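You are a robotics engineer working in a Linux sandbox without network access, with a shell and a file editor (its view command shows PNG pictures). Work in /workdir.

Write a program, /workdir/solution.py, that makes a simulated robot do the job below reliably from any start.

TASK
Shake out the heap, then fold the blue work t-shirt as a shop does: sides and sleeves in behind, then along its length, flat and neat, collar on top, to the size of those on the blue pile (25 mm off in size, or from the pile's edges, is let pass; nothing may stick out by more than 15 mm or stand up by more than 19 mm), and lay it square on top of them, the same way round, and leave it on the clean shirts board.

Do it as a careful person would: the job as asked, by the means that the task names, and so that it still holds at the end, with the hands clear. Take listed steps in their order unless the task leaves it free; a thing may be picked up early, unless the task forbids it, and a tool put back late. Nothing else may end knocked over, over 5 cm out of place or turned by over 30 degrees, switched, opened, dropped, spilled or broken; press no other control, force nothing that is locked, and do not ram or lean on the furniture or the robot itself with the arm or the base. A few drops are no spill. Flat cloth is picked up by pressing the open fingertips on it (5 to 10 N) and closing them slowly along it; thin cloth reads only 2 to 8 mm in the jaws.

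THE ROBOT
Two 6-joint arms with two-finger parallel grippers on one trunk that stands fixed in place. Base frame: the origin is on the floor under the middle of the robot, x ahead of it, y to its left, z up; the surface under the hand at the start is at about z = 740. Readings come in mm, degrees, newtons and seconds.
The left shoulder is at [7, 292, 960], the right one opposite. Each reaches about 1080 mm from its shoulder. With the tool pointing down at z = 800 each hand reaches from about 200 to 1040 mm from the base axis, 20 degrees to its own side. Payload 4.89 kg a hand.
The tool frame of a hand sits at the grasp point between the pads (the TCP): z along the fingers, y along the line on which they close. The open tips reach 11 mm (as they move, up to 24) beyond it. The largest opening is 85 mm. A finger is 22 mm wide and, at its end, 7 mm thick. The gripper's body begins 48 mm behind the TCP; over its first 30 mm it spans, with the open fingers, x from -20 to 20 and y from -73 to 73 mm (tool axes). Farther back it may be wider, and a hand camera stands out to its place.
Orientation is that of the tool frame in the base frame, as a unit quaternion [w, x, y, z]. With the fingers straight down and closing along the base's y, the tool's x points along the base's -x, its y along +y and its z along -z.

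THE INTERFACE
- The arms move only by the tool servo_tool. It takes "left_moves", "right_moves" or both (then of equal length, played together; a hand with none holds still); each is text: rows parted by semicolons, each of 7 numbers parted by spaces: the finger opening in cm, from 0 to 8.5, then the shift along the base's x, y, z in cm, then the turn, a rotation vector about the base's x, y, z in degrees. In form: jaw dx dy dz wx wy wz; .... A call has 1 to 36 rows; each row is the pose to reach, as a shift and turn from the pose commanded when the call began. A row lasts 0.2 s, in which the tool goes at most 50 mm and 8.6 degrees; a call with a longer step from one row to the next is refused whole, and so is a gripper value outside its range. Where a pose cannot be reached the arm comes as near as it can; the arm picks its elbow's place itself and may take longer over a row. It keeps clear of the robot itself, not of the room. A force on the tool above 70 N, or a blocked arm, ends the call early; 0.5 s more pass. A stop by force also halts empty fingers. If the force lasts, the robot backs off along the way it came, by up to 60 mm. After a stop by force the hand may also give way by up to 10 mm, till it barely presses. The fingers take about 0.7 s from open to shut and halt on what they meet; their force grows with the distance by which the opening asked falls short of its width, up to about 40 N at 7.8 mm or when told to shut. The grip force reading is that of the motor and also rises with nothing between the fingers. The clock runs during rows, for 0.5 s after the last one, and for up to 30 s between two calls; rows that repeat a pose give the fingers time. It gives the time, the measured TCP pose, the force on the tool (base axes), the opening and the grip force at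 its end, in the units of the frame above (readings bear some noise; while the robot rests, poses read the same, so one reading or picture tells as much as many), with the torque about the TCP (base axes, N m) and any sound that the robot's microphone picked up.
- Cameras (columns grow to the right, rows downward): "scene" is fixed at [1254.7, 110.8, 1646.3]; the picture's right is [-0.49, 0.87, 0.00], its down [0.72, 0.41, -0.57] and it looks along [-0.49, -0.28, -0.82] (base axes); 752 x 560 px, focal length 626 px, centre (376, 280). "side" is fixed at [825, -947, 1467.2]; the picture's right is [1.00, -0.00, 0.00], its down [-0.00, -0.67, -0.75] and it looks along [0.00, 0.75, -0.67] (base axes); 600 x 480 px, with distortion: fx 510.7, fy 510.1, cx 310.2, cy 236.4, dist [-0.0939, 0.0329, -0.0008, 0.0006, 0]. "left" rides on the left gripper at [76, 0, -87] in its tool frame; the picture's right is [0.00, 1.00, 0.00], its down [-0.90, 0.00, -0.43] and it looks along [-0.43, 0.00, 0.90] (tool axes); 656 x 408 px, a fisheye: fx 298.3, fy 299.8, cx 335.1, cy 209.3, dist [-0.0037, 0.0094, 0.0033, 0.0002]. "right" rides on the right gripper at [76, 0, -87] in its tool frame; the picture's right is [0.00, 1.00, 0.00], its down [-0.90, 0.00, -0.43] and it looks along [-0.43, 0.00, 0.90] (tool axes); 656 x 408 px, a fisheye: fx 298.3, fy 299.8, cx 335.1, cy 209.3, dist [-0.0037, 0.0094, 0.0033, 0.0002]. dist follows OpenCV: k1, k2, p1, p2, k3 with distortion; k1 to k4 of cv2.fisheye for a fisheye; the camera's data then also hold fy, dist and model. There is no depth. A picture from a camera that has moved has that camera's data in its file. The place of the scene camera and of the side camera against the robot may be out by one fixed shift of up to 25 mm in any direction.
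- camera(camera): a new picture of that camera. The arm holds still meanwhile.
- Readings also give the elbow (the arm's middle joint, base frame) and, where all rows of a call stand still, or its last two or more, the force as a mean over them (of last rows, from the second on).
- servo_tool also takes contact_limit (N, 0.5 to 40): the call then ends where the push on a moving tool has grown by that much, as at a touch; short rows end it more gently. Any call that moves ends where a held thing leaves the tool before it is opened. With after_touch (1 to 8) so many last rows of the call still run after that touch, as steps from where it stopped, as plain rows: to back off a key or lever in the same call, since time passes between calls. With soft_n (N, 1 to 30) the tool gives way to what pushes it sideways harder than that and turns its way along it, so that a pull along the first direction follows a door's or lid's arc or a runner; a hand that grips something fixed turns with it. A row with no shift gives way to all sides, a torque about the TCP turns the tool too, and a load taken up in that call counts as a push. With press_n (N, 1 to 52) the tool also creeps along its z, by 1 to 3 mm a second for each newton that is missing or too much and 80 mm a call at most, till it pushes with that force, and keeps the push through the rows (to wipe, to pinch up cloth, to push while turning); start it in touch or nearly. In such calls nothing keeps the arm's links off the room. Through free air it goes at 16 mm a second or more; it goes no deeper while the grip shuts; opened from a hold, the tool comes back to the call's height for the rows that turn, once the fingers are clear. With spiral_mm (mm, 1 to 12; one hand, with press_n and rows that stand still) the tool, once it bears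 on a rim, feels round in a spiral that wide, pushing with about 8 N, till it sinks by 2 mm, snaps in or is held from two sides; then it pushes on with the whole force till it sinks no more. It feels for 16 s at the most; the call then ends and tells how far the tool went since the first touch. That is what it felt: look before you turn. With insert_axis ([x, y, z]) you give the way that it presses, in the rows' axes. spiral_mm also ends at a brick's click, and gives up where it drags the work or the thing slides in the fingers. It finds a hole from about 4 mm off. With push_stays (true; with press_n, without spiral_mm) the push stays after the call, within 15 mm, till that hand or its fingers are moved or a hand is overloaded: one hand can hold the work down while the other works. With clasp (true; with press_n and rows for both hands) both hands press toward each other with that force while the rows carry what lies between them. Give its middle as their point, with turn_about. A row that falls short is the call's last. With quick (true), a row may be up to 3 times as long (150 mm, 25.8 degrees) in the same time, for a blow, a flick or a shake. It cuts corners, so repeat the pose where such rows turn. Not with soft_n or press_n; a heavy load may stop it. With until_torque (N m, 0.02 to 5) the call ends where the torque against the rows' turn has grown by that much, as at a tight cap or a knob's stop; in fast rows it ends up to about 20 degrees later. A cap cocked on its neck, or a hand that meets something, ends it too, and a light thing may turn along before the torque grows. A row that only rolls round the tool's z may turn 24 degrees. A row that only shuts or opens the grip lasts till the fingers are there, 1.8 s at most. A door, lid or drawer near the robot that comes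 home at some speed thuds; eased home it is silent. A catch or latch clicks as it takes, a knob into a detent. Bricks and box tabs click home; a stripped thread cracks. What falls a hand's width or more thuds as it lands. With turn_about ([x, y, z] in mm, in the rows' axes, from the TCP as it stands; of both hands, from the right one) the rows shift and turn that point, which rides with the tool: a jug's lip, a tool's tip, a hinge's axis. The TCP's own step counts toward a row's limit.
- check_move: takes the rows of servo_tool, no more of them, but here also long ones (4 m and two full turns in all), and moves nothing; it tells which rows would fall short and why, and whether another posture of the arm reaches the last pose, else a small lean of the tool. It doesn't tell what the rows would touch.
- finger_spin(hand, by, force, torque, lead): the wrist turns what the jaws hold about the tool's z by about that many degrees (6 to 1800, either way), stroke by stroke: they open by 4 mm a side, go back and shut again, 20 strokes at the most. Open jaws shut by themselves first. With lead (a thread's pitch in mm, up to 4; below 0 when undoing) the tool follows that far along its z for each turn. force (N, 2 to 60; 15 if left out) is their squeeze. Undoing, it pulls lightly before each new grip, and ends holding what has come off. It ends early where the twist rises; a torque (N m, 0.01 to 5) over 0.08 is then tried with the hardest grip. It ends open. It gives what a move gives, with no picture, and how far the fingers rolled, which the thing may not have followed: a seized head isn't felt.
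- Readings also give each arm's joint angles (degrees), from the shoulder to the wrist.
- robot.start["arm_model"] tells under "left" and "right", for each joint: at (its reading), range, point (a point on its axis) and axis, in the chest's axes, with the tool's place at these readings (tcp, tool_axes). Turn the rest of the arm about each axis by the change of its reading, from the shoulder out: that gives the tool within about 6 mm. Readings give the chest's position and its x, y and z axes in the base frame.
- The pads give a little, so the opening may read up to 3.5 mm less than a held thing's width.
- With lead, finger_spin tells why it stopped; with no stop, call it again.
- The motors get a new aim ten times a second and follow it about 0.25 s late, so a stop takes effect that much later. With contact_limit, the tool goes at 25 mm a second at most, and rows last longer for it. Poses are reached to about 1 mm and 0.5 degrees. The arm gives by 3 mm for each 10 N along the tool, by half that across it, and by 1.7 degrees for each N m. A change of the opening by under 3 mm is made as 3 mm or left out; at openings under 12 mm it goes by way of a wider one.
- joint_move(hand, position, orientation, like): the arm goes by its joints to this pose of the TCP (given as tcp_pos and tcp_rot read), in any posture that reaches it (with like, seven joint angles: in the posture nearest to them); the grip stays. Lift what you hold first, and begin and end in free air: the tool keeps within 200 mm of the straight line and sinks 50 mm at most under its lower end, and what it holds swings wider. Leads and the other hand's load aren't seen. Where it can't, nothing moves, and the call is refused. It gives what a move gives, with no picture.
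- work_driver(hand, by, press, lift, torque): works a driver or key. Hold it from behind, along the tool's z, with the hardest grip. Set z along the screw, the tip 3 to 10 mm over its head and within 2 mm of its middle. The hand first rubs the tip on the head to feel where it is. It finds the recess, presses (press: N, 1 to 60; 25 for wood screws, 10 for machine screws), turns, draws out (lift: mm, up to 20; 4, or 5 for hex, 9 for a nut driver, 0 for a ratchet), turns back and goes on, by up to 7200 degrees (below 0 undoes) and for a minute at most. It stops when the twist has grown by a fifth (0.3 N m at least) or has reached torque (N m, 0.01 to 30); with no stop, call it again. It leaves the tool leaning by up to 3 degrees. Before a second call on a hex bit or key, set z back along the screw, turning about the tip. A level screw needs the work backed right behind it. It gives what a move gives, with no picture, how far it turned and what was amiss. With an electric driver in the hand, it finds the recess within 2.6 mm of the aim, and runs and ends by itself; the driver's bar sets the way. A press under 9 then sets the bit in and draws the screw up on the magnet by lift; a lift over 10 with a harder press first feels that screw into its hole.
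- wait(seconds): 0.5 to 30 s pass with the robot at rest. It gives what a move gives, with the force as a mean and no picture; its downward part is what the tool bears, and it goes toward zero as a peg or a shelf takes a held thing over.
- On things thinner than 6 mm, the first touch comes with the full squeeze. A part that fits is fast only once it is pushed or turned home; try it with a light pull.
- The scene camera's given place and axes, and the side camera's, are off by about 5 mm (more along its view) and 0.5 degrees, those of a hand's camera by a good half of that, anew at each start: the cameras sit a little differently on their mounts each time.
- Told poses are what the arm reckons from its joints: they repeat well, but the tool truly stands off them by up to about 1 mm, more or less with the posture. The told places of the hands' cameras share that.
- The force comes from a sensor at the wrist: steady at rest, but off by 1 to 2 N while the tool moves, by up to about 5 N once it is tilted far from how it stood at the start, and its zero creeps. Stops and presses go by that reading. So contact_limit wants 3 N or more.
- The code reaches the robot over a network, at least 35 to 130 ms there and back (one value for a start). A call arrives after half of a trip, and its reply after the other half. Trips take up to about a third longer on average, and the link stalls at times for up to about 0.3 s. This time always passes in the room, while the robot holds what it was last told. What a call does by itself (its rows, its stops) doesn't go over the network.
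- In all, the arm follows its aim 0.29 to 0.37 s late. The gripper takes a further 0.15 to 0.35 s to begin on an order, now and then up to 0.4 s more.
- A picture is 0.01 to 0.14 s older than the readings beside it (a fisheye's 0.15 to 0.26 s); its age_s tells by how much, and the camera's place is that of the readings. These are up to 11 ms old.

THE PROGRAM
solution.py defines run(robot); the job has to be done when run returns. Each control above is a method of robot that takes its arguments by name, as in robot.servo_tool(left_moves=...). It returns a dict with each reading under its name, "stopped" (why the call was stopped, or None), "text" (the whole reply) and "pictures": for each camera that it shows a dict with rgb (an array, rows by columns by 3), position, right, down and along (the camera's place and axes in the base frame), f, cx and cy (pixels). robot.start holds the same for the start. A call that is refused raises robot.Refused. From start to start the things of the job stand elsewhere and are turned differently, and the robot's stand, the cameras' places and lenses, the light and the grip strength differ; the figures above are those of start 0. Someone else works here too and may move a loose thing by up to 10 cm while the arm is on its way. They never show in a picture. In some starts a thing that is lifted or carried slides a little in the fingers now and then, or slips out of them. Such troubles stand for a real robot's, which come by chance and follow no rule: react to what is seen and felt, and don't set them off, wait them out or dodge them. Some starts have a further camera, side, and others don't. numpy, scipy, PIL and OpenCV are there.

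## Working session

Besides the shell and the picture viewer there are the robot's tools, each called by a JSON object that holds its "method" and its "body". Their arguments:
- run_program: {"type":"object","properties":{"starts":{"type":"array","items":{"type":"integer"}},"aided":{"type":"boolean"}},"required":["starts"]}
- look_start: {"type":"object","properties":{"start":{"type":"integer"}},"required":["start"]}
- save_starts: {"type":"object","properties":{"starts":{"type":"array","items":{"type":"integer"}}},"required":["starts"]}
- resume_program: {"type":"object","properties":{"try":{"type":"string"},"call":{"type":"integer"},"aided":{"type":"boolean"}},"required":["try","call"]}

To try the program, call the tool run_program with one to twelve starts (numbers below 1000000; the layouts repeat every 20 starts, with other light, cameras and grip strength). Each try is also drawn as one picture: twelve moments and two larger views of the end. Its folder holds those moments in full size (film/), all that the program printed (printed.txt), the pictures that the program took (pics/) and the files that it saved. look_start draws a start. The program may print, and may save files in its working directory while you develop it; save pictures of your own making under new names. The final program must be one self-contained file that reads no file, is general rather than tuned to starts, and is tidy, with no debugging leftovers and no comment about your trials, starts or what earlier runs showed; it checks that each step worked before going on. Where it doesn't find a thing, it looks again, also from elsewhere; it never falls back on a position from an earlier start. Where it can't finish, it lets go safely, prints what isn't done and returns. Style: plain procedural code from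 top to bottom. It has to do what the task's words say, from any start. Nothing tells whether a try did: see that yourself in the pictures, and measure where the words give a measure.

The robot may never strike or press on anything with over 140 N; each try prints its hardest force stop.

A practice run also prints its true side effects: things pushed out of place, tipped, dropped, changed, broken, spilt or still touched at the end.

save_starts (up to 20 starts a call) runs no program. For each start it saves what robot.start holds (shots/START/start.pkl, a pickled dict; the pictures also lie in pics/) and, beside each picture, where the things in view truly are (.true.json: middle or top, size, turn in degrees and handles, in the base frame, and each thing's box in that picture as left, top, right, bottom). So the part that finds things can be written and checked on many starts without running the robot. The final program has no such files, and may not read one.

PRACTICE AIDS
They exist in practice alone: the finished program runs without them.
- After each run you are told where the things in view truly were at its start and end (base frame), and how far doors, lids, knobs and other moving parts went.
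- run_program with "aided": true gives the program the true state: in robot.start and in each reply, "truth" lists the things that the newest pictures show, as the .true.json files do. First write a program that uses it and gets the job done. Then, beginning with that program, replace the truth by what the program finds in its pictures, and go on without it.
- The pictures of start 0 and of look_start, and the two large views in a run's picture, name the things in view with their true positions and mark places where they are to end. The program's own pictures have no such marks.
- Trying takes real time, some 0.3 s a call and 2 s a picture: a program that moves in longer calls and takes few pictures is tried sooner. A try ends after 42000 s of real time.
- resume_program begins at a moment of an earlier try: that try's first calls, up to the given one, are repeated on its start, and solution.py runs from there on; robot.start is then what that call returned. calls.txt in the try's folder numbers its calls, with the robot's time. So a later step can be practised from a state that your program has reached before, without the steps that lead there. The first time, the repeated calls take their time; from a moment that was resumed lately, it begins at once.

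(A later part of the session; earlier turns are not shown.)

```bash
cd /workdir; sed -n 1,470p dev/prog.py
```

```text
"""Shake out a heaped t-shirt, fold it as a shop does and lay it on the folded pile.

Lengths are in mm and angles in degrees, all in the base frame.
"""
from types import SimpleNamespace

import cv2
import numpy as np
from scipy import ndimage
from scipy.optimize import least_squares
from scipy.spatial.transform import Rotation

HANDS = ("left", "right")
SIDE = {"left": 1, "right": -1}
OTHER = {"left": "right", "right": "left"}
X, Y, Z = np.eye(3)
TABLE = 740.0

# The arms: first joint, reach of upper arm and forearm, fingertips beyond the TCP.
BASE = {hand: np.array([60.0, 420.0 * SIDE[hand], 960.0]) for hand in HANDS}
REACH = 805.0
TIP = 24.0
DOWN = np.diag([-1.0, 1.0, -1.0])

# The cut of the shirt, as (across from its middle, down from the collar).
OUTLINE = np.array([(0, 13), (25, 11.5), (45, 8), (60, 4), (75, -5), (90, 8), (110, 18), (210, 62)])
NECK, HALF_HEM, SHIRT_LENGTH = 150.0, 237.0, 688.0
BOARD_RIM = 7.0
COLLAR_TIPS = 14.0     # too thin to show in a folded shirt's outline

# Pictures are redrawn as maps of the table with this grid.
CELL = 2.5
CORNER = np.array([480.0, -760.0])
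GRID = (CORNER + CELL * np.moveaxis(np.mgrid[:308, :608], 0, -1)).astype(np.float32)

PINCH = 36.0      # opening from which flat cloth is pinched; half of it ends up in the jaws

S = SimpleNamespace()   # the robot, its last reply and what has been measured so far


class Setback(Exception):
    """A step did not work out."""


# ---------------------------------------------------------------- geometry

def vec(*values):
    return np.array(values, float)


def unit(v):
    return v / max(np.linalg.norm(v), 1e-9)


def heading(angle):
    return vec(np.cos(np.radians(angle)), np.sin(np.radians(angle)))


def azimuth(v):
    return np.degrees(np.arctan2(v[1], v[0]))


def wrap(angle):
    return (angle + 180) % 360 - 180


def left_of(v):
    return vec(-v[1], v[0])


def turn(x, y, z):
    return cv2.Rodrigues(np.radians(vec(x, y, z)))[0]


# ---------------------------------------------------------------- arms

def spot(x, y, height, az=0.0, lean=(0, 0), jaw=0.0):
    """A waypoint: the fingertips' place and height over the table, the heading across the
    jaws, the tool's lean towards x and y, and the opening."""
    return vec(x, y, height, az, lean[0], lean[1], jaw)


def changed(base, shift=(0, 0, 0), jaw=None):
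    return np.r_[base[:3] + shift, base[3:6], base[6] if jaw is None else jaw]


def stretch(hand, tcp, axes):
    """How far upper arm and forearm have to reach for this tool pose."""
    z = axes[:, 2]
    wrist = tcp - 242 * z - BASE[hand]
    offset = np.degrees(np.arcsin(134 / max(np.hypot(wrist[0], wrist[1]), 135)))
    out = heading(azimuth(wrist) + SIDE[hand] * offset)
    wrist = wrist - 100 * unit(vec(-z[2] * out[0], -z[2] * out[1], z[:2] @ out))
    return np.hypot(wrist[:2] @ out, wrist[2])


def leaning_pose(way, lean):
    axes = turn(lean[1], -lean[0], 0) @ turn(0, 0, way[3]) @ DOWN
    return way[:3] + TABLE * Z - TIP * axes[:, 2], axes


def needed_lean(hand, way, towards, most):
    """The least further lean in this direction with which the hand reaches the waypoint."""
    def reaches(angle):
        return stretch(hand, *leaning_pose(way, way[4:6] + angle * towards)) < REACH
    if reaches(0):
        return 0.0
    low, high = 0.0, most
    if not reaches(high):
        raise Setback(f"a place is out of the {hand} hand's reach")
    while high - low > 0.3:
        middle = (low + high) / 2
        low, high = (low, middle) if reaches(middle) else (middle, high)
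    return high


def tool_pose(hand, way):
    outward = unit(way[:2] - BASE[hand][:2])
    most = np.interp(way[2], (0, 300, 900), (50, 80, 115)) - way[4:6] @ outward
    return leaning_pose(way, way[4:6] + needed_lean(hand, way, outward, max(most, 0)) * outward)


def measured(hand):
    w, x, y, z = S.last[hand + "_tcp_rot"]
    return vec(*S.last[hand + "_tcp_pos"]), Rotation.from_quat([x, y, z, w]).as_matrix()


def here(hand):
    """The waypoint at which the hand stands."""
    tcp, axes = measured(hand)
    tips = tcp + TIP * axes[:, 2] - TABLE * Z
    lean = np.degrees(np.arccos(np.clip(-axes[2, 2], -1, 1))) * unit(axes[:2, 2])
    az = azimuth(-(turn(-lean[1], lean[0], 0) @ axes)[:, 0])
    outward = azimuth(tips - BASE[hand])
    return spot(*tips, outward + wrap(az - outward), lean, S.jaw[hand])


def send(rows, **options):
    """Play rows of (opening, shift, turn) for one hand or both."""
    moves = {hand + "_moves": "; ".join(
        " ".join(f"{value:.3f}" for value in (row[0] / 10, *row[1:4] / 10, *row[4:]))
        for row in np.array(rows[hand], float)) for hand in rows}
    S.last = S.robot.servo_tool(**moves, **options)
    for hand in rows:
        S.jaw[hand] = rows[hand][-1][0]
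    log(options)  # DBG
    stop = S.last["stopped"] or ""
    if "limit" in stop or "blocked" in stop:
        raise Setback("a hand met something hard")


def sample(paths, step):
    """Tool poses along the hands' paths, a row apart, and the leg that each belongs to."""
    spin = 8.3 if step <= 48 else min(24.0, step / 4)
    poses = {hand: [(*measured(hand), S.jaw[hand])] for hand in paths}
    start = {hand: here(hand) for hand in paths}
    legs = [0]
    for leg in range(max(map(len, paths.values()))):
        goal = {hand: path[min(leg, len(path) - 1)] for hand, path in paths.items()}
        span = max(max(np.linalg.norm((goal[hand] - start[hand])[:3]) / step,
                       np.linalg.norm((goal[hand] - start[hand])[3:6]) / spin) for hand in paths)
        count = max(1, int(np.ceil(span)))
        for share in np.arange(1, count + 1) / count:
            aim = {hand: tool_pose(hand, start[hand] + share * (goal[hand] - start[hand]))
                   for hand in paths}
            jump = {hand: (aim[hand][0] - poses[hand][-1][0], np.degrees(
                cv2.Rodrigues(aim[hand][1] @ poses[hand][-1][1].T)[0].ravel())) for hand in paths}
            parts = max(1, *(int(np.ceil(max(np.linalg.norm(shift) / (49 if step <= 48 else 140),
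                                             np.linalg.norm(angle) / (8.5 if step <= 48 else 25))))
                             for shift, angle in jump.values()))
            for hand, (shift, angle) in jump.items():
                tcp, axes, _ = poses[hand][-1]
                poses[hand] += [(tcp + shift * k / parts, turn(*angle * k / parts) @ axes,
                                 goal[hand][6]) for k in range(1, parts + 1)]
            legs += [leg] * parts
        start = goal
    return poses, legs


def move(step=45.0, rest=0, **paths):
    """Take the hands through their waypoints together, at `step` mm a row at most."""
    for _ in range(5):
        poses, legs = sample(paths, step)
        whole = len(legs) <= 37
        rows = {}
        for hand, ((tcp0, axes0, _), *ahead) in poses.items():
            ahead = (ahead + ahead[-1:] * rest)[:36]
            turns = Rotation.from_matrix([axes @ axes0.T for _, axes, _ in ahead])
            rows[hand] = [(jaw, *tcp - tcp0, *angle) for (tcp, _, jaw), angle
                          in zip(ahead, turns.as_rotvec(degrees=True))]
        send(rows, **({"quick": True} if step > 48 else {}))
        off = sum(np.linalg.norm(vec(*(pose[0] for pose in poses[hand])) - measured(hand)[0], axis=1)
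                  for hand in paths)
        if whole and off[-1] < 25 and not S.last["stopped"]:
            return
        leg = legs[min(int(off[:37].argmin()) + 1, len(legs) - 1)]
        paths = {hand: path[min(leg, len(path) - 1):] for hand, path in paths.items()}
    raise Setback("an arm did not get to its place")


def work_jaws(hands, openings, **options):
    """Step the fingers through these openings; the hair of a shift keeps each row short."""
    send({hand: [(opening, *(0.3 * (k % 2 - 0.5) * 2 * measured(hand)[1][:, 0]), 0, 0, 0)
                 for k, opening in enumerate(openings)] for hand in hands}, **options)


def holds(hand):
    return S.jaw[hand] == 0 and S.last[hand + "_width"] > 0.8


def check_hold(*hands):
    for hand in hands:
        if not holds(hand):
            raise Setback(f"the {hand} hand lost the cloth")


def shake(hands, depth):
    send({hand: [(0, 0, 0, -depth * low, 0, 0, 0) for low in (1, 0, 1, 0, 0, 0)] for hand in hands},
         quick=True)
    check_hold(*hands)


def let_go(*hands, opening=40.0, back=45.0):
    """Open the fingers and draw them straight out of the cloth."""
    send({hand: [(opening, 0, 0, 0, 0, 0, 0)] + [(opening, *-back * share * measured(hand)[1][:, 2], 0, 0, 0)
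                                                  for share in (0.25, 0.6, 1)] for hand in hands})


def pinch_spot(hand, opening, place, az, tilt=0.0):
    """Both fingertips just over the cloth; the tool may only tilt across the jaws."""
    across = heading(az) * np.sign(heading(az) @ (place - BASE[hand][:2]))
    way = spot(*place, 4 - 0.0011 * opening ** 2, az, tilt * across, opening)
    tilt += needed_lean(hand, changed(way, 20 * Z), across, 36 - tilt)
    return spot(*place, way[2] + 11 * abs(np.sin(np.radians(tilt))), az, tilt * across, opening)


def pinch(opening=PINCH, **grips):
    """Pinch flat cloth off the table; each grip is a place and the heading of the ridge."""
    down = {hand: pinch_spot(hand, opening, *grip) for hand, grip in grips.items()}
    move(70, **{hand: [changed(way, up * Z) for up in (80, 30, 8, 0)] for hand, way in down.items()})
    for _ in range(2):
        work_jaws(down, [opening] * 3 + list(np.linspace(opening, 0, 7)[1:]) + [0] * 4, press_n=7)
        down = {hand: way for hand, way in down.items() if not holds(hand)}
        if not down:
            return
        move(**{hand: [changed(way, 15 * Z, jaw=0), changed(way, 16 * Z), changed(way, 17 * Z),
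                       changed(way, 18 * Z), way] for hand, way in down.items()})
    raise Setback("the fingers did not catch the cloth")


# ---------------------------------------------------------------- seeing

def redraw(picture, points):
    """The colours that a hand camera's picture has at these points of the room."""
    frame = np.array([picture["right"], picture["down"], picture["along"]], np.float32)
    x, y, z = np.moveaxis((np.float32(points) - np.float32(picture["position"])) @ frame.T, -1, 0)
    radius = np.hypot(x, y) + 1e-6
    angle = np.arctan2(radius, z)
    scale = angle * np.polyval(np.float32([*picture["dist"][::-1], 1]), angle * angle) / radius
    columns, rows = picture["cx"] + picture["f"] * x * scale, picture["cy"] + picture["fy"] * y * scale
    return np.float32(cv2.remap(np.ascontiguousarray(picture["rgb"]), np.float32(columns),
                                np.float32(rows), cv2.INTER_LINEAR))


def relative(rgb):
    """Colours taken relative to the plain table or wall behind things."""
    some = rgb[::4, ::4].reshape(-1, 3)
    some = some[(some.min(axis=1) > 70) & (np.ptp(some, axis=1) < 0.25 * some.max(axis=1))]
    if len(some) < 100:
        raise Setback("a camera's view is blocked")
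    return rgb / np.median(some, axis=0)


def colours(picture, height=0.0):
    """A picture as a map of the level plane at this height over the table."""
    return relative(redraw(picture, np.dstack([GRID, np.full(GRID.shape[:2], TABLE + height, np.float32)])))


def photo(hand):
    reply = S.robot.camera(camera=hand)
    log("photo " + hand, reply)  # DBG
    return {**reply["pictures"][hand], "position": vec(*reply["pictures"][hand]["position"])}


def blueness(tone):
    return (tone[..., 2] - tone[..., 0]) / (tone[..., 2] + tone[..., 0] + 0.1)


def cloth_in(tone):
    """Where the blue cloth is; the arms' light blue caps are brighter than it."""
    blue = blueness(tone) > 0.135
    caps = cv2.morphologyEx(np.uint8((blueness(tone) > 0.2) & (tone[..., 1] > 1.05)),
                            cv2.MORPH_OPEN, np.ones((5, 5), np.uint8))
    return blue & (cv2.dilate(caps, np.ones((15, 15), np.uint8)) == 0) & (tone[..., 2] > 0.2)


def patches(mask, least=4000.0):
    """The mask's connected patches with their holes filled, largest first."""
    mask = cv2.morphologyEx(np.uint8(mask), cv2.MORPH_OPEN, np.ones((3, 3), np.uint8))
    rims = cv2.findContours(mask, cv2.RETR_EXTERNAL, cv2.CHAIN_APPROX_NONE)[0]
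    rims = sorted((rim for rim in rims if cv2.contourArea(rim) * CELL ** 2 > least),
                  key=cv2.contourArea, reverse=True)
    return [cv2.drawContours(np.zeros_like(mask), [rim], 0, 1, -1) > 0 for rim in rims]


def rim_of(patch):
    rim = max(cv2.findContours(np.uint8(patch), cv2.RETR_EXTERNAL, cv2.CHAIN_APPROX_NONE)[0], key=len)
    return CORNER + CELL * rim[:, 0, ::-1]


def depth_map(patch):
    """How far inside the patch each cell lies; below zero outside."""
    inside, outside = (cv2.distanceTransform(np.uint8(part), cv2.DIST_L2, 5) for part in (patch, ~patch))
    return CELL * np.where(patch, inside - 0.5, 0.5 - outside)


def read(values, points):
    cells = np.moveaxis((np.asarray(points) - CORNER) / CELL, -1, 0)
    return ndimage.map_coordinates(values, cells, order=1, mode="nearest")


def over_table(y):
    """A waypoint from which a hand's camera overlooks the table at y."""
    return spot(S.edge + 20, y, 440, 0, (20, 0), 85)


def see_shirt(**views):
    """Go to the hands' lookouts and return the shirt's patch and the colour map."""
    move(75, rest=2, **{hand: [over_table(y)] for hand, y in views.items()})
    for _ in range(2):
        maps = [colours(photo(hand)) for hand in views]
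        nearer = np.abs(GRID[..., 1:] - vec(*views.values())).argmin(axis=-1)
        tone = np.where(nearer[..., None] == 0, maps[0], maps[-1])
        found = patches(cloth_in(tone) & (GRID[..., 0] > S.edge + 3) & (GRID[..., 1] > S.clear))
        if found:
            show(tone, found[0])  # DBG
            return found[0], tone
        move(75, rest=2, **{hand: [changed(over_table(y), 60 * Z)] for hand, y in views.items()})
    raise Setback("the shirt is not in sight")


def end_of(patch, towards, inset=22.0):
    """A place just inside the patch's end in this direction."""
    points = GRID[patch].astype(float)
    end = points[(points @ towards).argmax()]
    inward = unit(points[np.linalg.norm(points - end, axis=1) < 70].mean(axis=0) - end)
    place = end + inset * inward
    place[0] = max(place[0], S.edge + 28)
    mark(place)  # DBG
    return place


def lowest_in(picture, axis):
    """The lowest end of the cloth that hangs round the upright line through `axis`: where the
    camera's ray to it crosses the upright plane through that line."""
    eye = picture["position"]
    side = np.r_[left_of(unit(axis - eye[:2])), 0]
    rise, across = CELL * np.mgrid[-20:100, -70:71]
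    points = np.r_[axis, eye[2]] + rise[..., None] * Z + across[..., None] * side
    tone = cv2.GaussianBlur(relative(redraw(picture, points)), (0, 0), 0.8)
    cloth = (tone[..., 2] > 1.14 * tone[..., 0] + 0.008) & (tone[..., 1] < 0.55)
    found = [patch for patch in patches(cloth, 1200) if rise[patch].max() > 40]
    glance(tone, found)  # DBG
    if not found:
        return None
    cloth = np.any(found, axis=0)
    band = cloth & (rise <= rise[cloth].min() + 22)
    parts = ndimage.label(band)[0]
    end = points[parts == parts[band][0]]
    return vec(*end[:, :2].mean(axis=0), end[:, 2].min())


def find_collar(patch):
    """Fit neck and shoulders to the patch's rim: the collar's middle and the way down the shirt."""
    across = np.linspace(-130, 130, 41)
    down = np.interp(np.abs(across), *OUTLINE.T)
    depth = depth_map(patch)

    def misfit(middle, axis):
        side = axis[..., ::-1] * (-1, 1)
        return read(depth, middle[..., None, :] + across[:, None] * side[..., None, :]
                    + down[:, None] * axis[..., None, :])

    rim = rim_of(patch)
    run = np.r_[0, np.cumsum(np.linalg.norm(np.diff(np.vstack([rim, rim]), axis=0), axis=1))]
    other = rim[np.searchsorted(run, run[:len(rim)] + 1.09 * NECK) % len(rim)]
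    middles, chords = (rim + other) / 2, other - rim
    axes = chords[:, ::-1] * (-1, 1) / (np.linalg.norm(chords, axis=1, keepdims=True) + 1e-6)
    axes[read(depth, middles + 50 * axes) < read(depth, middles - 50 * axes)] *= -1
    middles += 4 * axes
    best = np.minimum(np.abs(misfit(middles, axes)), 15).mean(axis=1).argmin()
    fit = least_squares(lambda p: misfit(p[:2], heading(p[2])), [*middles[best], azimuth(axes[best])],
                        loss="soft_l1", diff_step=1e-3, max_nfev=15)
    error = np.minimum(np.abs(fit.fun), 15).mean()
    note("collar", fit.x.round(), "error", round(error, 2))  # DBG
    mark(*(fit.x[:2] + across[:, None] * left_of(heading(fit.x[2])) + down[:, None] * heading(fit.x[2])), size=0)  # DBG
    return (fit.x[:2], heading(fit.x[2])) if error < 2.6 else None


def near_side(axis):
    """The direction across the shirt that points to the robot."""
    return left_of(axis) * np.sign(axis[1])


def shoulder_grip(patch, collar, across):
    """The place just inside the near shoulder's edge, this far from the shirt's middle."""
    middle, axis = collar
    down = np.interp(across, *OUTLINE.T) + np.arange(-45.0, 46)
    line = middle + across * near_side(axis) + down[:, None] * axis
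    inside = read(np.float32(patch), line) > 0.5
    if inside[0] or not inside[-1]:
        raise Setback("the shoulder does not lie flat")
    place = line[inside.argmax()] + 18 * axis
    mark(place)  # DBG
    return place


def find_hem_corner(patch, collar):
    """The near corner of the hem, with the directions along the hem and up the side."""
    middle, axis = collar
    rim = rim_of(patch)
    corner = rim[(rim @ (axis + near_side(axis))).argmax()]
    ahead = (rim - corner) @ (axis - near_side(axis))
    gap = np.linalg.norm(rim - corner, axis=1)
    lines = []
    for part in (ahead > 0, ahead < 0):
        points = rim[part & (gap > 30) & (gap < 150)]
        if len(points) < 15:
            raise Setback("the hem has no clear corner")
        dx, dy, x, y = cv2.fitLine(np.float32(points), cv2.DIST_HUBER, 0, 0.01, 0.01).ravel()
        lines.append((vec(x, y), vec(dx, dy) * np.sign(vec(dx, dy) @ (vec(x, y) - corner))))
    (on_hem, hem), (on_side, side) = lines
    if abs(hem @ side) > 0.5:
        raise Setback("the hem has no clear corner")
    meet = on_hem + hem * np.linalg.solve(np.c_[hem, -side], on_side - on_hem)[0]
    flaw = max(np.linalg.norm(meet - corner) - 10, 0) + abs(
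        np.linalg.norm(meet - middle) - np.hypot(HALF_HEM, SHIRT_LENGTH)) / 2
    note("hem corner", corner.round(), meet.round(), "hem", round(azimuth(hem)), "side", round(azimuth(side)), "from collar", round(np.linalg.norm(meet - middle)), "flaw", round(flaw))  # DBG
    mark(meet, meet + 100 * hem, meet + 100 * side)  # DBG
    return SimpleNamespace(seen=corner, place=meet, hem=hem, side=side, flaw=flaw)


def shows_print(patch, tone):
    """Whether the white print on the shirt's front is in view."""
    inner = depth_map(patch) > 15
    return np.count_nonzero(inner & (blueness(tone) < 0.1) & (tone[..., 0] > 0.9)) * CELL ** 2 > 400


def pile_and_rest(tone, start):
    """The blue patch that has the wooden board round it, and the other patches."""
    wood = (blueness(tone) < -0.12) & (tone[..., 0] > 0.8) & (GRID[..., 0] > start)
    beside_wood = cv2.dilate(np.uint8(wood), np.ones((9, 9), np.uint8)) > 0
    found = patches(cloth_in(tone) & (GRID[..., 0] > start))
    touch = [np.count_nonzero(patch & beside_wood) for patch in found]
    if not found or max(touch) < 30:
        return None, found
    return found.pop(int(np.argmax(touch))), found


def box_of(patch, yaw):
    """Middle, heading (the one nearest to `yaw`), length and width of a patch's rectangle."""
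    middle, size, angle = cv2.minAreaRect(np.float32(rim_of(patch)))
    quarters = round(wrap(yaw - angle) / 90)
    length, width = size[::-1] if quarters % 2 else size
    return SimpleNamespace(middle=vec(*middle), yaw=wrap(angle + 90 * quarters),
                           length=length + CELL / 2, width=width + CELL / 2)


def pile_from_above(picture, height):
    """The rectangle of the pile's top at this height, headed towards its collar."""
```

```bash
cd /workdir; sed -n 470,913p dev/prog.py
```

```text
    """The rectangle of the pile's top at this height, headed towards its collar."""
    tone = colours(picture, height)
    lit = tone[..., 2] > 0.55
    found = [patch for patch in patches(cloth_in(tone) & lit, 60000)
             if np.linalg.norm(GRID[patch].mean(axis=0) - S.pile.middle) < 170]
    if not found:
        raise Setback("the pile is not in sight")
    show(tone, found[0])  # DBG
    box = box_of(found[0], S.pile.yaw)
    box.length += COLLAR_TIPS
    box.middle += COLLAR_TIPS / 4 * heading(box.yaw)
    note("pile", height, box.middle.round(1), round(box.yaw, 1), round(box.length), round(box.width))  # DBG
    return box


def over_pile(back=60.0, **left):
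    x, y = S.pile.middle
    move(75, rest=2, right=[spot(min(x + 40 - back, 900), y + 10, 400, 90, jaw=85)], **left)
    return photo("right")


def find_edge(tone):
    """The x at which the table begins."""
    bare = (tone.min(axis=-1) > 0.6)[:, np.abs(GRID[0, :, 1]) < 450].mean(axis=1) > 0.4
    return float(GRID[bare.argmax(), 0, 0])


def survey():
    """Look the table over: its near edge, and where the pile is."""
    for up in (0, 80):
        move(75, rest=2, left=[spot(560, 480, 440 + up, 0, (20, 0), 85)],
             right=[spot(560, -150, 460 + up, 0, (18, 0), 85)])
        tone = colours(photo("right"))
        S.edge = find_edge(tone)
        pile, rest = pile_and_rest(tone, S.edge + 3)
        if pile is not None:
            show(tone, pile)  # DBG
            return pile
    raise Setback("the pile is not in sight")


def measure_pile(patch):
    """Measure the pile from two places above it, which also gives its height."""
    S.pile = box_of(patch, 0)
    S.pile.middle = S.pile.middle - (20, 0)
    pictures = [over_pile(back) for back in (190, 50)]
    S.rim = 40.0
    for _ in range(2):
        a, b = (pile_from_above(picture, S.rim).middle for picture in pictures)
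        baseline = (pictures[1]["position"] - pictures[0]["position"])[:2]
        distance = pictures[0]["position"][2] - TABLE - S.rim
        slip = (a - b) @ baseline / (baseline @ baseline)
        S.rim += distance * slip / (1 + slip)
    S.pile, S.top = pile_from_above(pictures[1], S.rim), S.rim + 9
    S.size = S.pile.length, S.pile.width
    S.clear = S.pile.middle[1] + board_half_span(S.pile.yaw) + 12
    S.collar_y = max(-60.0, S.clear + 30)
    note("edge", S.edge, "top", S.top, "clear", S.clear)  # DBG


def board_half_span(yaw):
    """How far the board reaches to the left of the pile's middle."""
    along, across = np.abs(heading(yaw))[::-1]
    return (S.size[0] / 2 + 17) * along + (S.size[1] / 2 + BOARD_RIM) * across


# ---------------------------------------------------------------- shaking out

def grab_heap(patch):
    """Take a handful from the middle of the heap with the left hand, deeper at each try."""
    depth = cv2.GaussianBlur(depth_map(patch), (0, 0), 8)
    inner = GRID[depth > 0.6 * depth.max()]
    middle = inner[np.linalg.norm(inner - GRID[patch].mean(axis=0), axis=1).argmin()]
    x, y = middle + 0.07 * (measured("right")[0][:2] - (110, 0) - middle)
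    az = azimuth(vec(x, y) - BASE["left"][:2])
    mark(vec(x, y))  # DBG
    for height in (75, 35):
        move(70, left=[spot(x, y, up, az, jaw=40) for up in (220, 130, height + 15, height)],
             right=[over_table(-380)])
        work_jaws(["left"], [0] * 6)
        if holds("left"):
            return
    pinch(50, left=(vec(x, y), az))


def hanging(hand, height):
    """A waypoint from which the shirt hangs over the table where the other hand gets at it."""
    return spot(S.edge + 60, 100 * SIDE[hand], height, -45 * SIDE[hand])


def facing(hand, place, angle, back, up):
    """A waypoint with the open hand level and pointing at this place, from the hand's own side."""
    az = -SIDE[hand] * angle
    return spot(*place[:2] - back * heading(az), place[2] - TABLE + up, az, 90 * heading(az), 85)


def side_view(hand, place):
    """A waypoint from which the hand's camera sees this place from well to the side."""
    return changed(facing(hand, place, 48, 0, 50), (45, 200 * SIDE[hand], 0))


def sight(hand, axis):
    """The camera's place and the hanging shirt's lowest end, as a mean over one swing."""
    ends = []
    for pause in (0, 0.55):
        if pause:
            S.last = S.robot.wait(seconds=pause)
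            log('wait')  # DBG
        picture = photo(hand)
        ends.append(lowest_in(picture, axis))
        if ends[-1] is None:
            return None, None
    note("ends", np.round(ends).tolist())  # DBG
    return picture["position"], np.mean(ends, axis=0)


def take_lowest(hand, drop):
    """Shake the shirt from the other hand, and take the end that then hangs lowest, expected
    `drop` below it. Returns the distance between the hands."""
    holder = OTHER[hand]
    top = hanging(holder, min(drop + 260, 930))
    end = vec(*top[:2], TABLE + top[2] - drop)
    move(65, **{holder: [top], hand: [changed(side_view(hand, end), (0, 70 * SIDE[hand], 0))]})
    shake([holder], 120)
    for _ in range(6):
        lift = np.clip(TABLE + 190 - end[2], 0, 940 - top[2])
        top, end = changed(top, lift * Z), vec(*top[:2], max(end[2] + lift, TABLE + 150))
        move(60, rest=2, **{holder: [top], hand: [side_view(hand, end)]})
        check_hold(holder)
        first_eye, first = sight(hand, end[:2])
        if first is None or abs(first[2] - end[2] - 25) > 65:
            end[2] = end[2] + 120 if first is None else first[2] - 15
            continue
        move(65, rest=2, **{hand: [facing(hand, first, 35, 170, 55)]})
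        eye, second = sight(hand, first[:2])
        if second is None:
            continue
        share = np.linalg.solve(np.c_[second - eye, first_eye - first][:2], (first_eye - eye)[:2])[0]
        end = eye + np.clip(share, 0.6, 1.5) * (second - eye)
        note("end", end.round(), "share", round(share, 2))  # DBG
        move(40, **{hand: [facing(hand, end, 35, back, 24) for back in (90, -20)]})
        peek(hand)  # DBG
        work_jaws([hand], [0] * 6)
        if holds(hand):
            return np.linalg.norm(here(hand)[:3] - here(holder)[:3])
        move(**{hand: [changed(here(hand), jaw=85), facing(hand, end, 35, 170, 24)]})
    raise Setback("the shirt's lowest end could not be taken")


def hand_over(hand, length):
    """This hand raises its end of the shirt while the other lowers its own and lets go."""
    giver = OTHER[hand]
    ways = [changed(hanging(hand, 430), (0, -80 * SIDE[hand], 0)), hanging(hand, 640)]
    move(65, **{hand: ways, giver: [spot(S.edge + 60, way[1] + 0.63 * length * SIDE[giver], way[2] + up * length,
                                         -60 * SIDE[giver]) for way, up in zip(ways, (0.55, -0.35))]})
    check_hold(hand)
    let_go(giver, opening=85, back=70)


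def take_diagonal(holder, drop):
    """Pass the shirt from hand to hand by its lowest end until it is held by opposite corners."""
    for turn_number in range(4):
        length = take_lowest(OTHER[holder], drop)
        note("length", round(length))  # DBG
        if length > VAR.get("diag", 670) and (turn_number or drop > 700):
            return length
        holder, drop = OTHER[holder], 740
        hand_over(holder, length)
    raise Setback("the shirt did not come loose")


def lay_diagonal(length):
    """Spread the shirt between two opposite corners and lay it down; the right hand lets go."""
    span = min(length - 25, 700)
    right = S.collar_y - 30

    def both(*points):
        return {hand: [spot(S.edge + x, right + span * (hand == "left"), height, -90 * SIDE[hand])
                       for x, height in points] for hand in HANDS}

    ways = both((40, 540))
    for hand in HANDS:
        way = (here(hand) + ways[hand][0]) / 2
        ways[hand].insert(0, np.r_[way[0], way[1] + 50 * SIDE[hand], way[2:6], 0])
    move(65, **ways)
    shake(HANDS, 90)
    peek("scene")  # DBG
    move(45, **both((20, 470), (400, 85), (405, 45)))
    check_hold("left")
    let_go("right")


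def lay_from_side(span):
    """Hang the shirt from one side, collar to the right, draw it up over the table's edge and
    lay it down."""
    def both(*points):
        return {hand: [spot(S.edge + x + lead * (hand == "left"), S.collar_y + 75 + span * (hand == "left"),
                            height, -90 * SIDE[hand]) for x, lead, height in points] for hand in HANDS}

    ways = both((0, 0, 590))
    move(60, **{hand: [changed(here(hand), 60 * Z),
                       np.r_[(here(hand)[:2] + ways[hand][0][:2]) / 2, 330, ways[hand][0][3:]]] + ways[hand]
                for hand in HANDS})
    shake(HANDS, 80)
    peek("scene", "side")  # DBG
    if VAR.get('squeegee', 1):  # DBG
        move(45, **both((-35, 0, 560), (-35, 0, 400), (220, 10, 220), (425, 45, 100), (430, 50, 30)))  # DBG
    else: move(45, **both((-30, 0, 530), (425, 45, 75), (430, 50, 30)))  # DBG
    check_hold(*HANDS)
    let_go(*HANDS)


def shake_out():
    """From the heap to a shirt held by a hem corner (left) and that side's shoulder (right)."""
    grab_heap(see_shirt(left=520, right=60)[0])
    move(70, left=[changed(here("left"), 220 * Z)])
    holder, drop = "left", 470
    for _ in range(3):
        lay_diagonal(take_diagonal(holder, drop))
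        patch, _ = see_shirt(right=130)
        collar = find_collar(patch)
        if collar is not None and collar[1][1] > 0:
            pinch(right=(shoulder_grip(patch, collar, 190), azimuth(collar[1])))
            return
        place = end_of(patch, vec(-1, 0))
        pinch(50, right=(place, azimuth(place - BASE["right"][:2])))
        let_go("left", opening=85)
        move(70, left=[over_table(500)], right=[changed(here("right"), (0, -80, 300))])
        holder, drop = "right", 740
    raise Setback("the collar did not come to light")


def spread_face_up():
    """Lay the shirt out front upward; returns the grips on its near fold line."""
    span = 560.0
    span += VAR.get('span', 0)  # DBG
    for _ in range(4):
        lay_from_side(span)
        patch, tone = see_shirt(left=S.collar_y + 560, right=S.collar_y + 90)
        collar = find_collar(patch)
        if collar is None or collar[1][1] < 0.7:
            raise Setback("the shirt did not lie down flat")
        corner = find_hem_corner(patch, collar)
        if shows_print(patch, tone) and corner.flaw < 35:
            half = S.size[1] / 2
            return (shoulder_grip(patch, collar, half), azimuth(collar[1])), (
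                corner.place + (HALF_HEM - half) * corner.hem + 18 * corner.side,
                azimuth(left_of(corner.hem)) - 180)
        shoulder = shoulder_grip(patch, collar, 190)
        hem = corner.seen + 20 * (corner.hem + corner.side)
        hem[0] = max(hem[0], S.edge + 22)
        span = np.linalg.norm(hem - shoulder) + 5
        pinch(left=(hem, -90), right=(shoulder, azimuth(collar[1])))
    raise Setback("the shirt did not come to lie front upward")


# ---------------------------------------------------------------- folding

def fold_sides(shoulder, hem):
    """Hang the shirt from one fold line, lay the far side down and fold back over it."""
    span = np.linalg.norm(hem[0] - shoulder[0]) + 3
    note("g span", round(span))  # DBG
    pinch(right=shoulder, left=hem)
    width = S.size[1]

    def both(*points):
        return {hand: [spot(S.edge + x, S.collar_y + 52 + span * (hand == "left"), height,
                            -90 * SIDE[hand], (lean, 0)) for x, height, lean in points] for hand in HANDS}

    ways = both((170, 280, 0), (100, 530, 0))
    move(50, rest=4, **{hand: [changed(here(hand), 50 * Z)] + ways[hand] for hand in HANDS})
    check_hold(*HANDS)
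    peek("scene", "side")  # DBG
    turning = width - 17
    move(35, **both((100, 504, 0), (604 - turning + 12, turning, 0), (254, turning - 43, 0),
                    (60, 36, 35), (42, 16, 45)))
    check_hold(*HANDS)
    let_go(*HANDS, opening=24)


def measure_strip():
    """Check the shirt with its sides folded in; returns the grips for the fold along its length."""
    patch, _ = see_shirt(left=S.collar_y + 520, right=S.collar_y + 200)
    collar = find_collar(patch)
    if collar is None:
        raise Setback("the collar does not lie flat")
    middle, axis = collar
    length, width = S.size
    points = GRID[patch] - middle
    for _ in range(2):
        down, across = points @ axis, points @ near_side(axis)
        levels = np.arange(55, SHIRT_LENGTH - 40, 15)
        slices = [across[np.abs(down - level) < 4] for level in levels]
        if not all(map(len, slices)):
            raise Setback("the shirt has come out short")
        near, far = vec(*map(np.max, slices)) + CELL / 2, vec(*map(np.min, slices)) - CELL / 2
        upper = levels < length + 20
        drift = np.polyfit(levels[upper], (near + far)[upper] / 2, 1)[0]
        side = near_side(axis)
        axis = unit(axis + drift * side)
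    note("strip near", near.round().astype(int).tolist(), "far", far.round().astype(int).tolist(), "length", round(down.max()), "axis", round(azimuth(axis), 1))  # DBG
    if np.abs(near - far - width).max() > VAR.get('wide', 30):
        raise Setback("the sides are not folded in evenly")
    fold = middle + length * axis
    grips = [fold + (np.interp(length, levels, edge) + inset) * side for edge, inset in ((far, VAR.get('inset', 45)), (near, -VAR.get('inset', 45)))]
    mark(*grips)  # DBG
    S.collar_y = middle[1]
    return grips, azimuth(-side)


def beside_board(hand, middle, yaw, back, height, lean):
    """A waypoint with the shut fingers beside the board, `back` short of the pile's middle."""
    ahead, out = heading(yaw), SIDE[hand] * left_of(heading(yaw))
    place = middle - back * ahead + (S.size[1] / 2 + BOARD_RIM + 27) * out
    return spot(*place, height + 0.14 * lean, yaw - 90 * SIDE[hand], lean * (0.5 * ahead - 0.87 * out) - 7 * out)


def plan_shift(middle, yaw):
    """As much of the board's way as one clasp allows: its end, where to clasp, and the leans."""
    now = S.pile.middle, S.pile.yaw
    for most, share in ((22, 1), (22, 0.8), (22, 0.6), (30, 1), (30, 0.8), (30, 0.6), (30, 0.4)):
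        goal = now[0] + share * (middle - now[0]), now[1] + share * wrap(yaw - now[1])
        back = min(S.size[0] / 2 - 32, *(beside_board(hand, *pose, 0, 0, 0)[0] - S.edge - 28
                                         for pose in (now, goal) for hand in HANDS))
        try:
            return goal, back, {hand: max(needed_lean(hand, changed(beside_board(hand, *pose, back, 40, 0), -16 * SIDE[hand] * Y),
                                                      heading(pose[1] - 60 * SIDE[hand]), most)
                                          for pose in (now, goal)) for hand in HANDS}
        except Setback:
            continue
    raise Setback("the board is out of reach")


def shift_board(middle, yaw):
    """Clasp the board by its sides and slide it towards this place, pile and all."""
    (middle, yaw), back, lean = plan_shift(middle, yaw)
    note("shift", middle.round(), round(yaw), round(back), lean)  # DBG

    def beside(hand, height):
        return beside_board(hand, S.pile.middle, S.pile.yaw, back, height, lean[hand])

    move(70, **{hand: [beside(hand, height) for height in (220, 100, S.top + 12)] for hand in HANDS})
    send({hand: [(0, *(beside(hand, 2.4) - here(hand))[:3] * share, 0, 0, 0) for share in (0.5, 1)]
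          for hand in HANDS}, contact_limit=8)
    if max(here(hand)[2] for hand in HANDS) < 8.5:
        send({hand: [(0,) * 7] * 10 for hand in HANDS}, press_n=13, clasp=True)
        way = np.r_[middle - S.pile.middle, 0, 0, 0, wrap(yaw - S.pile.yaw)]
        count = int(np.clip(np.linalg.norm(way[:2]) / 16, 8, 30))
        shares = (1 - np.cos(np.linspace(0, np.pi, count + 1)[1:])) / 2
        pivot = np.r_[S.pile.middle - measured("right")[0][:2], 0]
        send({hand: [(0, *share * way) for share in shares] for hand in HANDS}, turn_about=pivot.tolist())
        S.pile.middle, S.pile.yaw = middle, yaw
    out = {hand: np.r_[14 * SIDE[hand] * left_of(heading(S.pile.yaw)), 0] for hand in HANDS}
    move(**{hand: [changed(here(hand), out[hand] + up * Z) for up in (1, 25, 150)] for hand in HANDS})


def look_at_pile():
    S.pile = pile_from_above(over_pile(left=[over_table(400)]), S.rim)


def bring_board(middle, yaw, within):
    """Slide the board until the pile stands at this place."""
    for _ in range(5):
        if np.linalg.norm(S.pile.middle - middle) < within and abs(wrap(S.pile.yaw - yaw)) < 7:
            return
        shift_board(middle, yaw)
        look_at_pile()
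    raise Setback("the board did not slide into place")


def fold_onto_pile(grips, az):
    """Hang the shirt from the fold across it and lay it on the pile, collar end first."""
    length = S.size[0]
    span = np.linalg.norm(grips[0] - grips[1])
    fold = (grips[0] + grips[1]) / 2
    ahead = heading(S.pile.yaw)
    hang = length - PINCH / 2
    toe = {"left": -VAR.get('tl', 8), "right": VAR.get('tr', 20)}
    pinch(VAR.get('open', PINCH), left=(grips[0], az, toe["left"]), right=(grips[1], az, toe["right"]))
    peek("left", "right")  # DBG

    def both(*points):
        return {hand: [spot(*(middle + SIDE[hand] * span / 2 * heading(angle)), height, angle,
                            lean * ahead + toe[hand] * heading(angle))
                       for middle, height, angle, lean in points] for hand in HANDS}

    def on_pile(along, height, lean=0):
        return S.pile.middle + along * ahead, S.top + height, S.pile.yaw + 90, lean

    high = S.top + hang + 40
    start = on_pile(length / 2 + 20, hang + 30)
    lifted = fold - (30, 130)
    move(35, **both((fold, 50, az, 0), (fold - (15, 90), 280, az + 5, 0), (lifted, high, az + 25, 0)))
    peek("scene", "side")  # DBG
    move(35, rest=3, **both(*((lifted + share * (start[0] - lifted), high,
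                               az + 25 + 1.2 * share * (start[2] - az - 25), 0) for share in (0.25, 0.5, 0.75)), start))
    check_hold(*HANDS)
    peek("scene", "side")  # DBG
    end = length / 2 - hang
    move(25, **both(on_pile(length / 2 + 20, hang - 5), on_pile(end + 30, 45, 36), on_pile(end, 18, 45)))
    peek("scene", "side")  # DBG
    let_go(*HANDS, opening=24, back=36)
    move(**{hand: [changed(here(hand), 70 * Z)] for hand in HANDS})


# ---------------------------------------------------------------- the job

def put_down():
    """Lower what the hands still hold onto the middle of the table, and let go."""
    holding = [hand for hand in HANDS if holds(hand)]
    move(**{hand: [changed(here(hand), 40 * Z)] for hand in HANDS})
    for hand in [hand for hand in HANDS if hand not in holding] + holding[1:]:
        let_go(hand, opening=85, back=70)
        move(60, **{hand: [changed(here(hand), (0, 150 * SIDE[hand], 60)), over_table(480 * SIDE[hand])]})
    for hand in holding[:1]:
        high = max(here(hand)[2], 480)
        move(60, **{hand: [spot(S.edge + x, 230, height, -45 * SIDE[hand])
                           for x, height in ((130, high), (260, 330), (250, 120))]})
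        let_go(hand, opening=85, back=70)


def run(robot):
    S.robot, S.last = robot, robot.start
    S.jaw = {hand: 85.0 for hand in HANDS}
    begin(robot)  # DBG
    measure_pile(survey())
    for _ in range(4):
        try:
            shake_out()
            fold_sides(*spread_face_up())
            grips, az = measure_strip()
            break
        except Setback as setback:
            note("SETBACK", setback)  # DBG
            put_down()
    peek("scene", "side")  # DBG
    look_at_pile()
    home = S.pile.middle, S.pile.yaw
    bring_board(vec(S.edge + S.size[0] / 2 - VAR.get('over', 40), S.collar_y - 25 - board_half_span(4)), 4, 20)
    fold_onto_pile(grips, az)
    pile_from_above(over_pile(left=[over_table(400)]), S.top + 6)
    peek("scene", "side")  # DBG
    bring_board(*home, 20)
    peek("scene", "side")  # DBG
```

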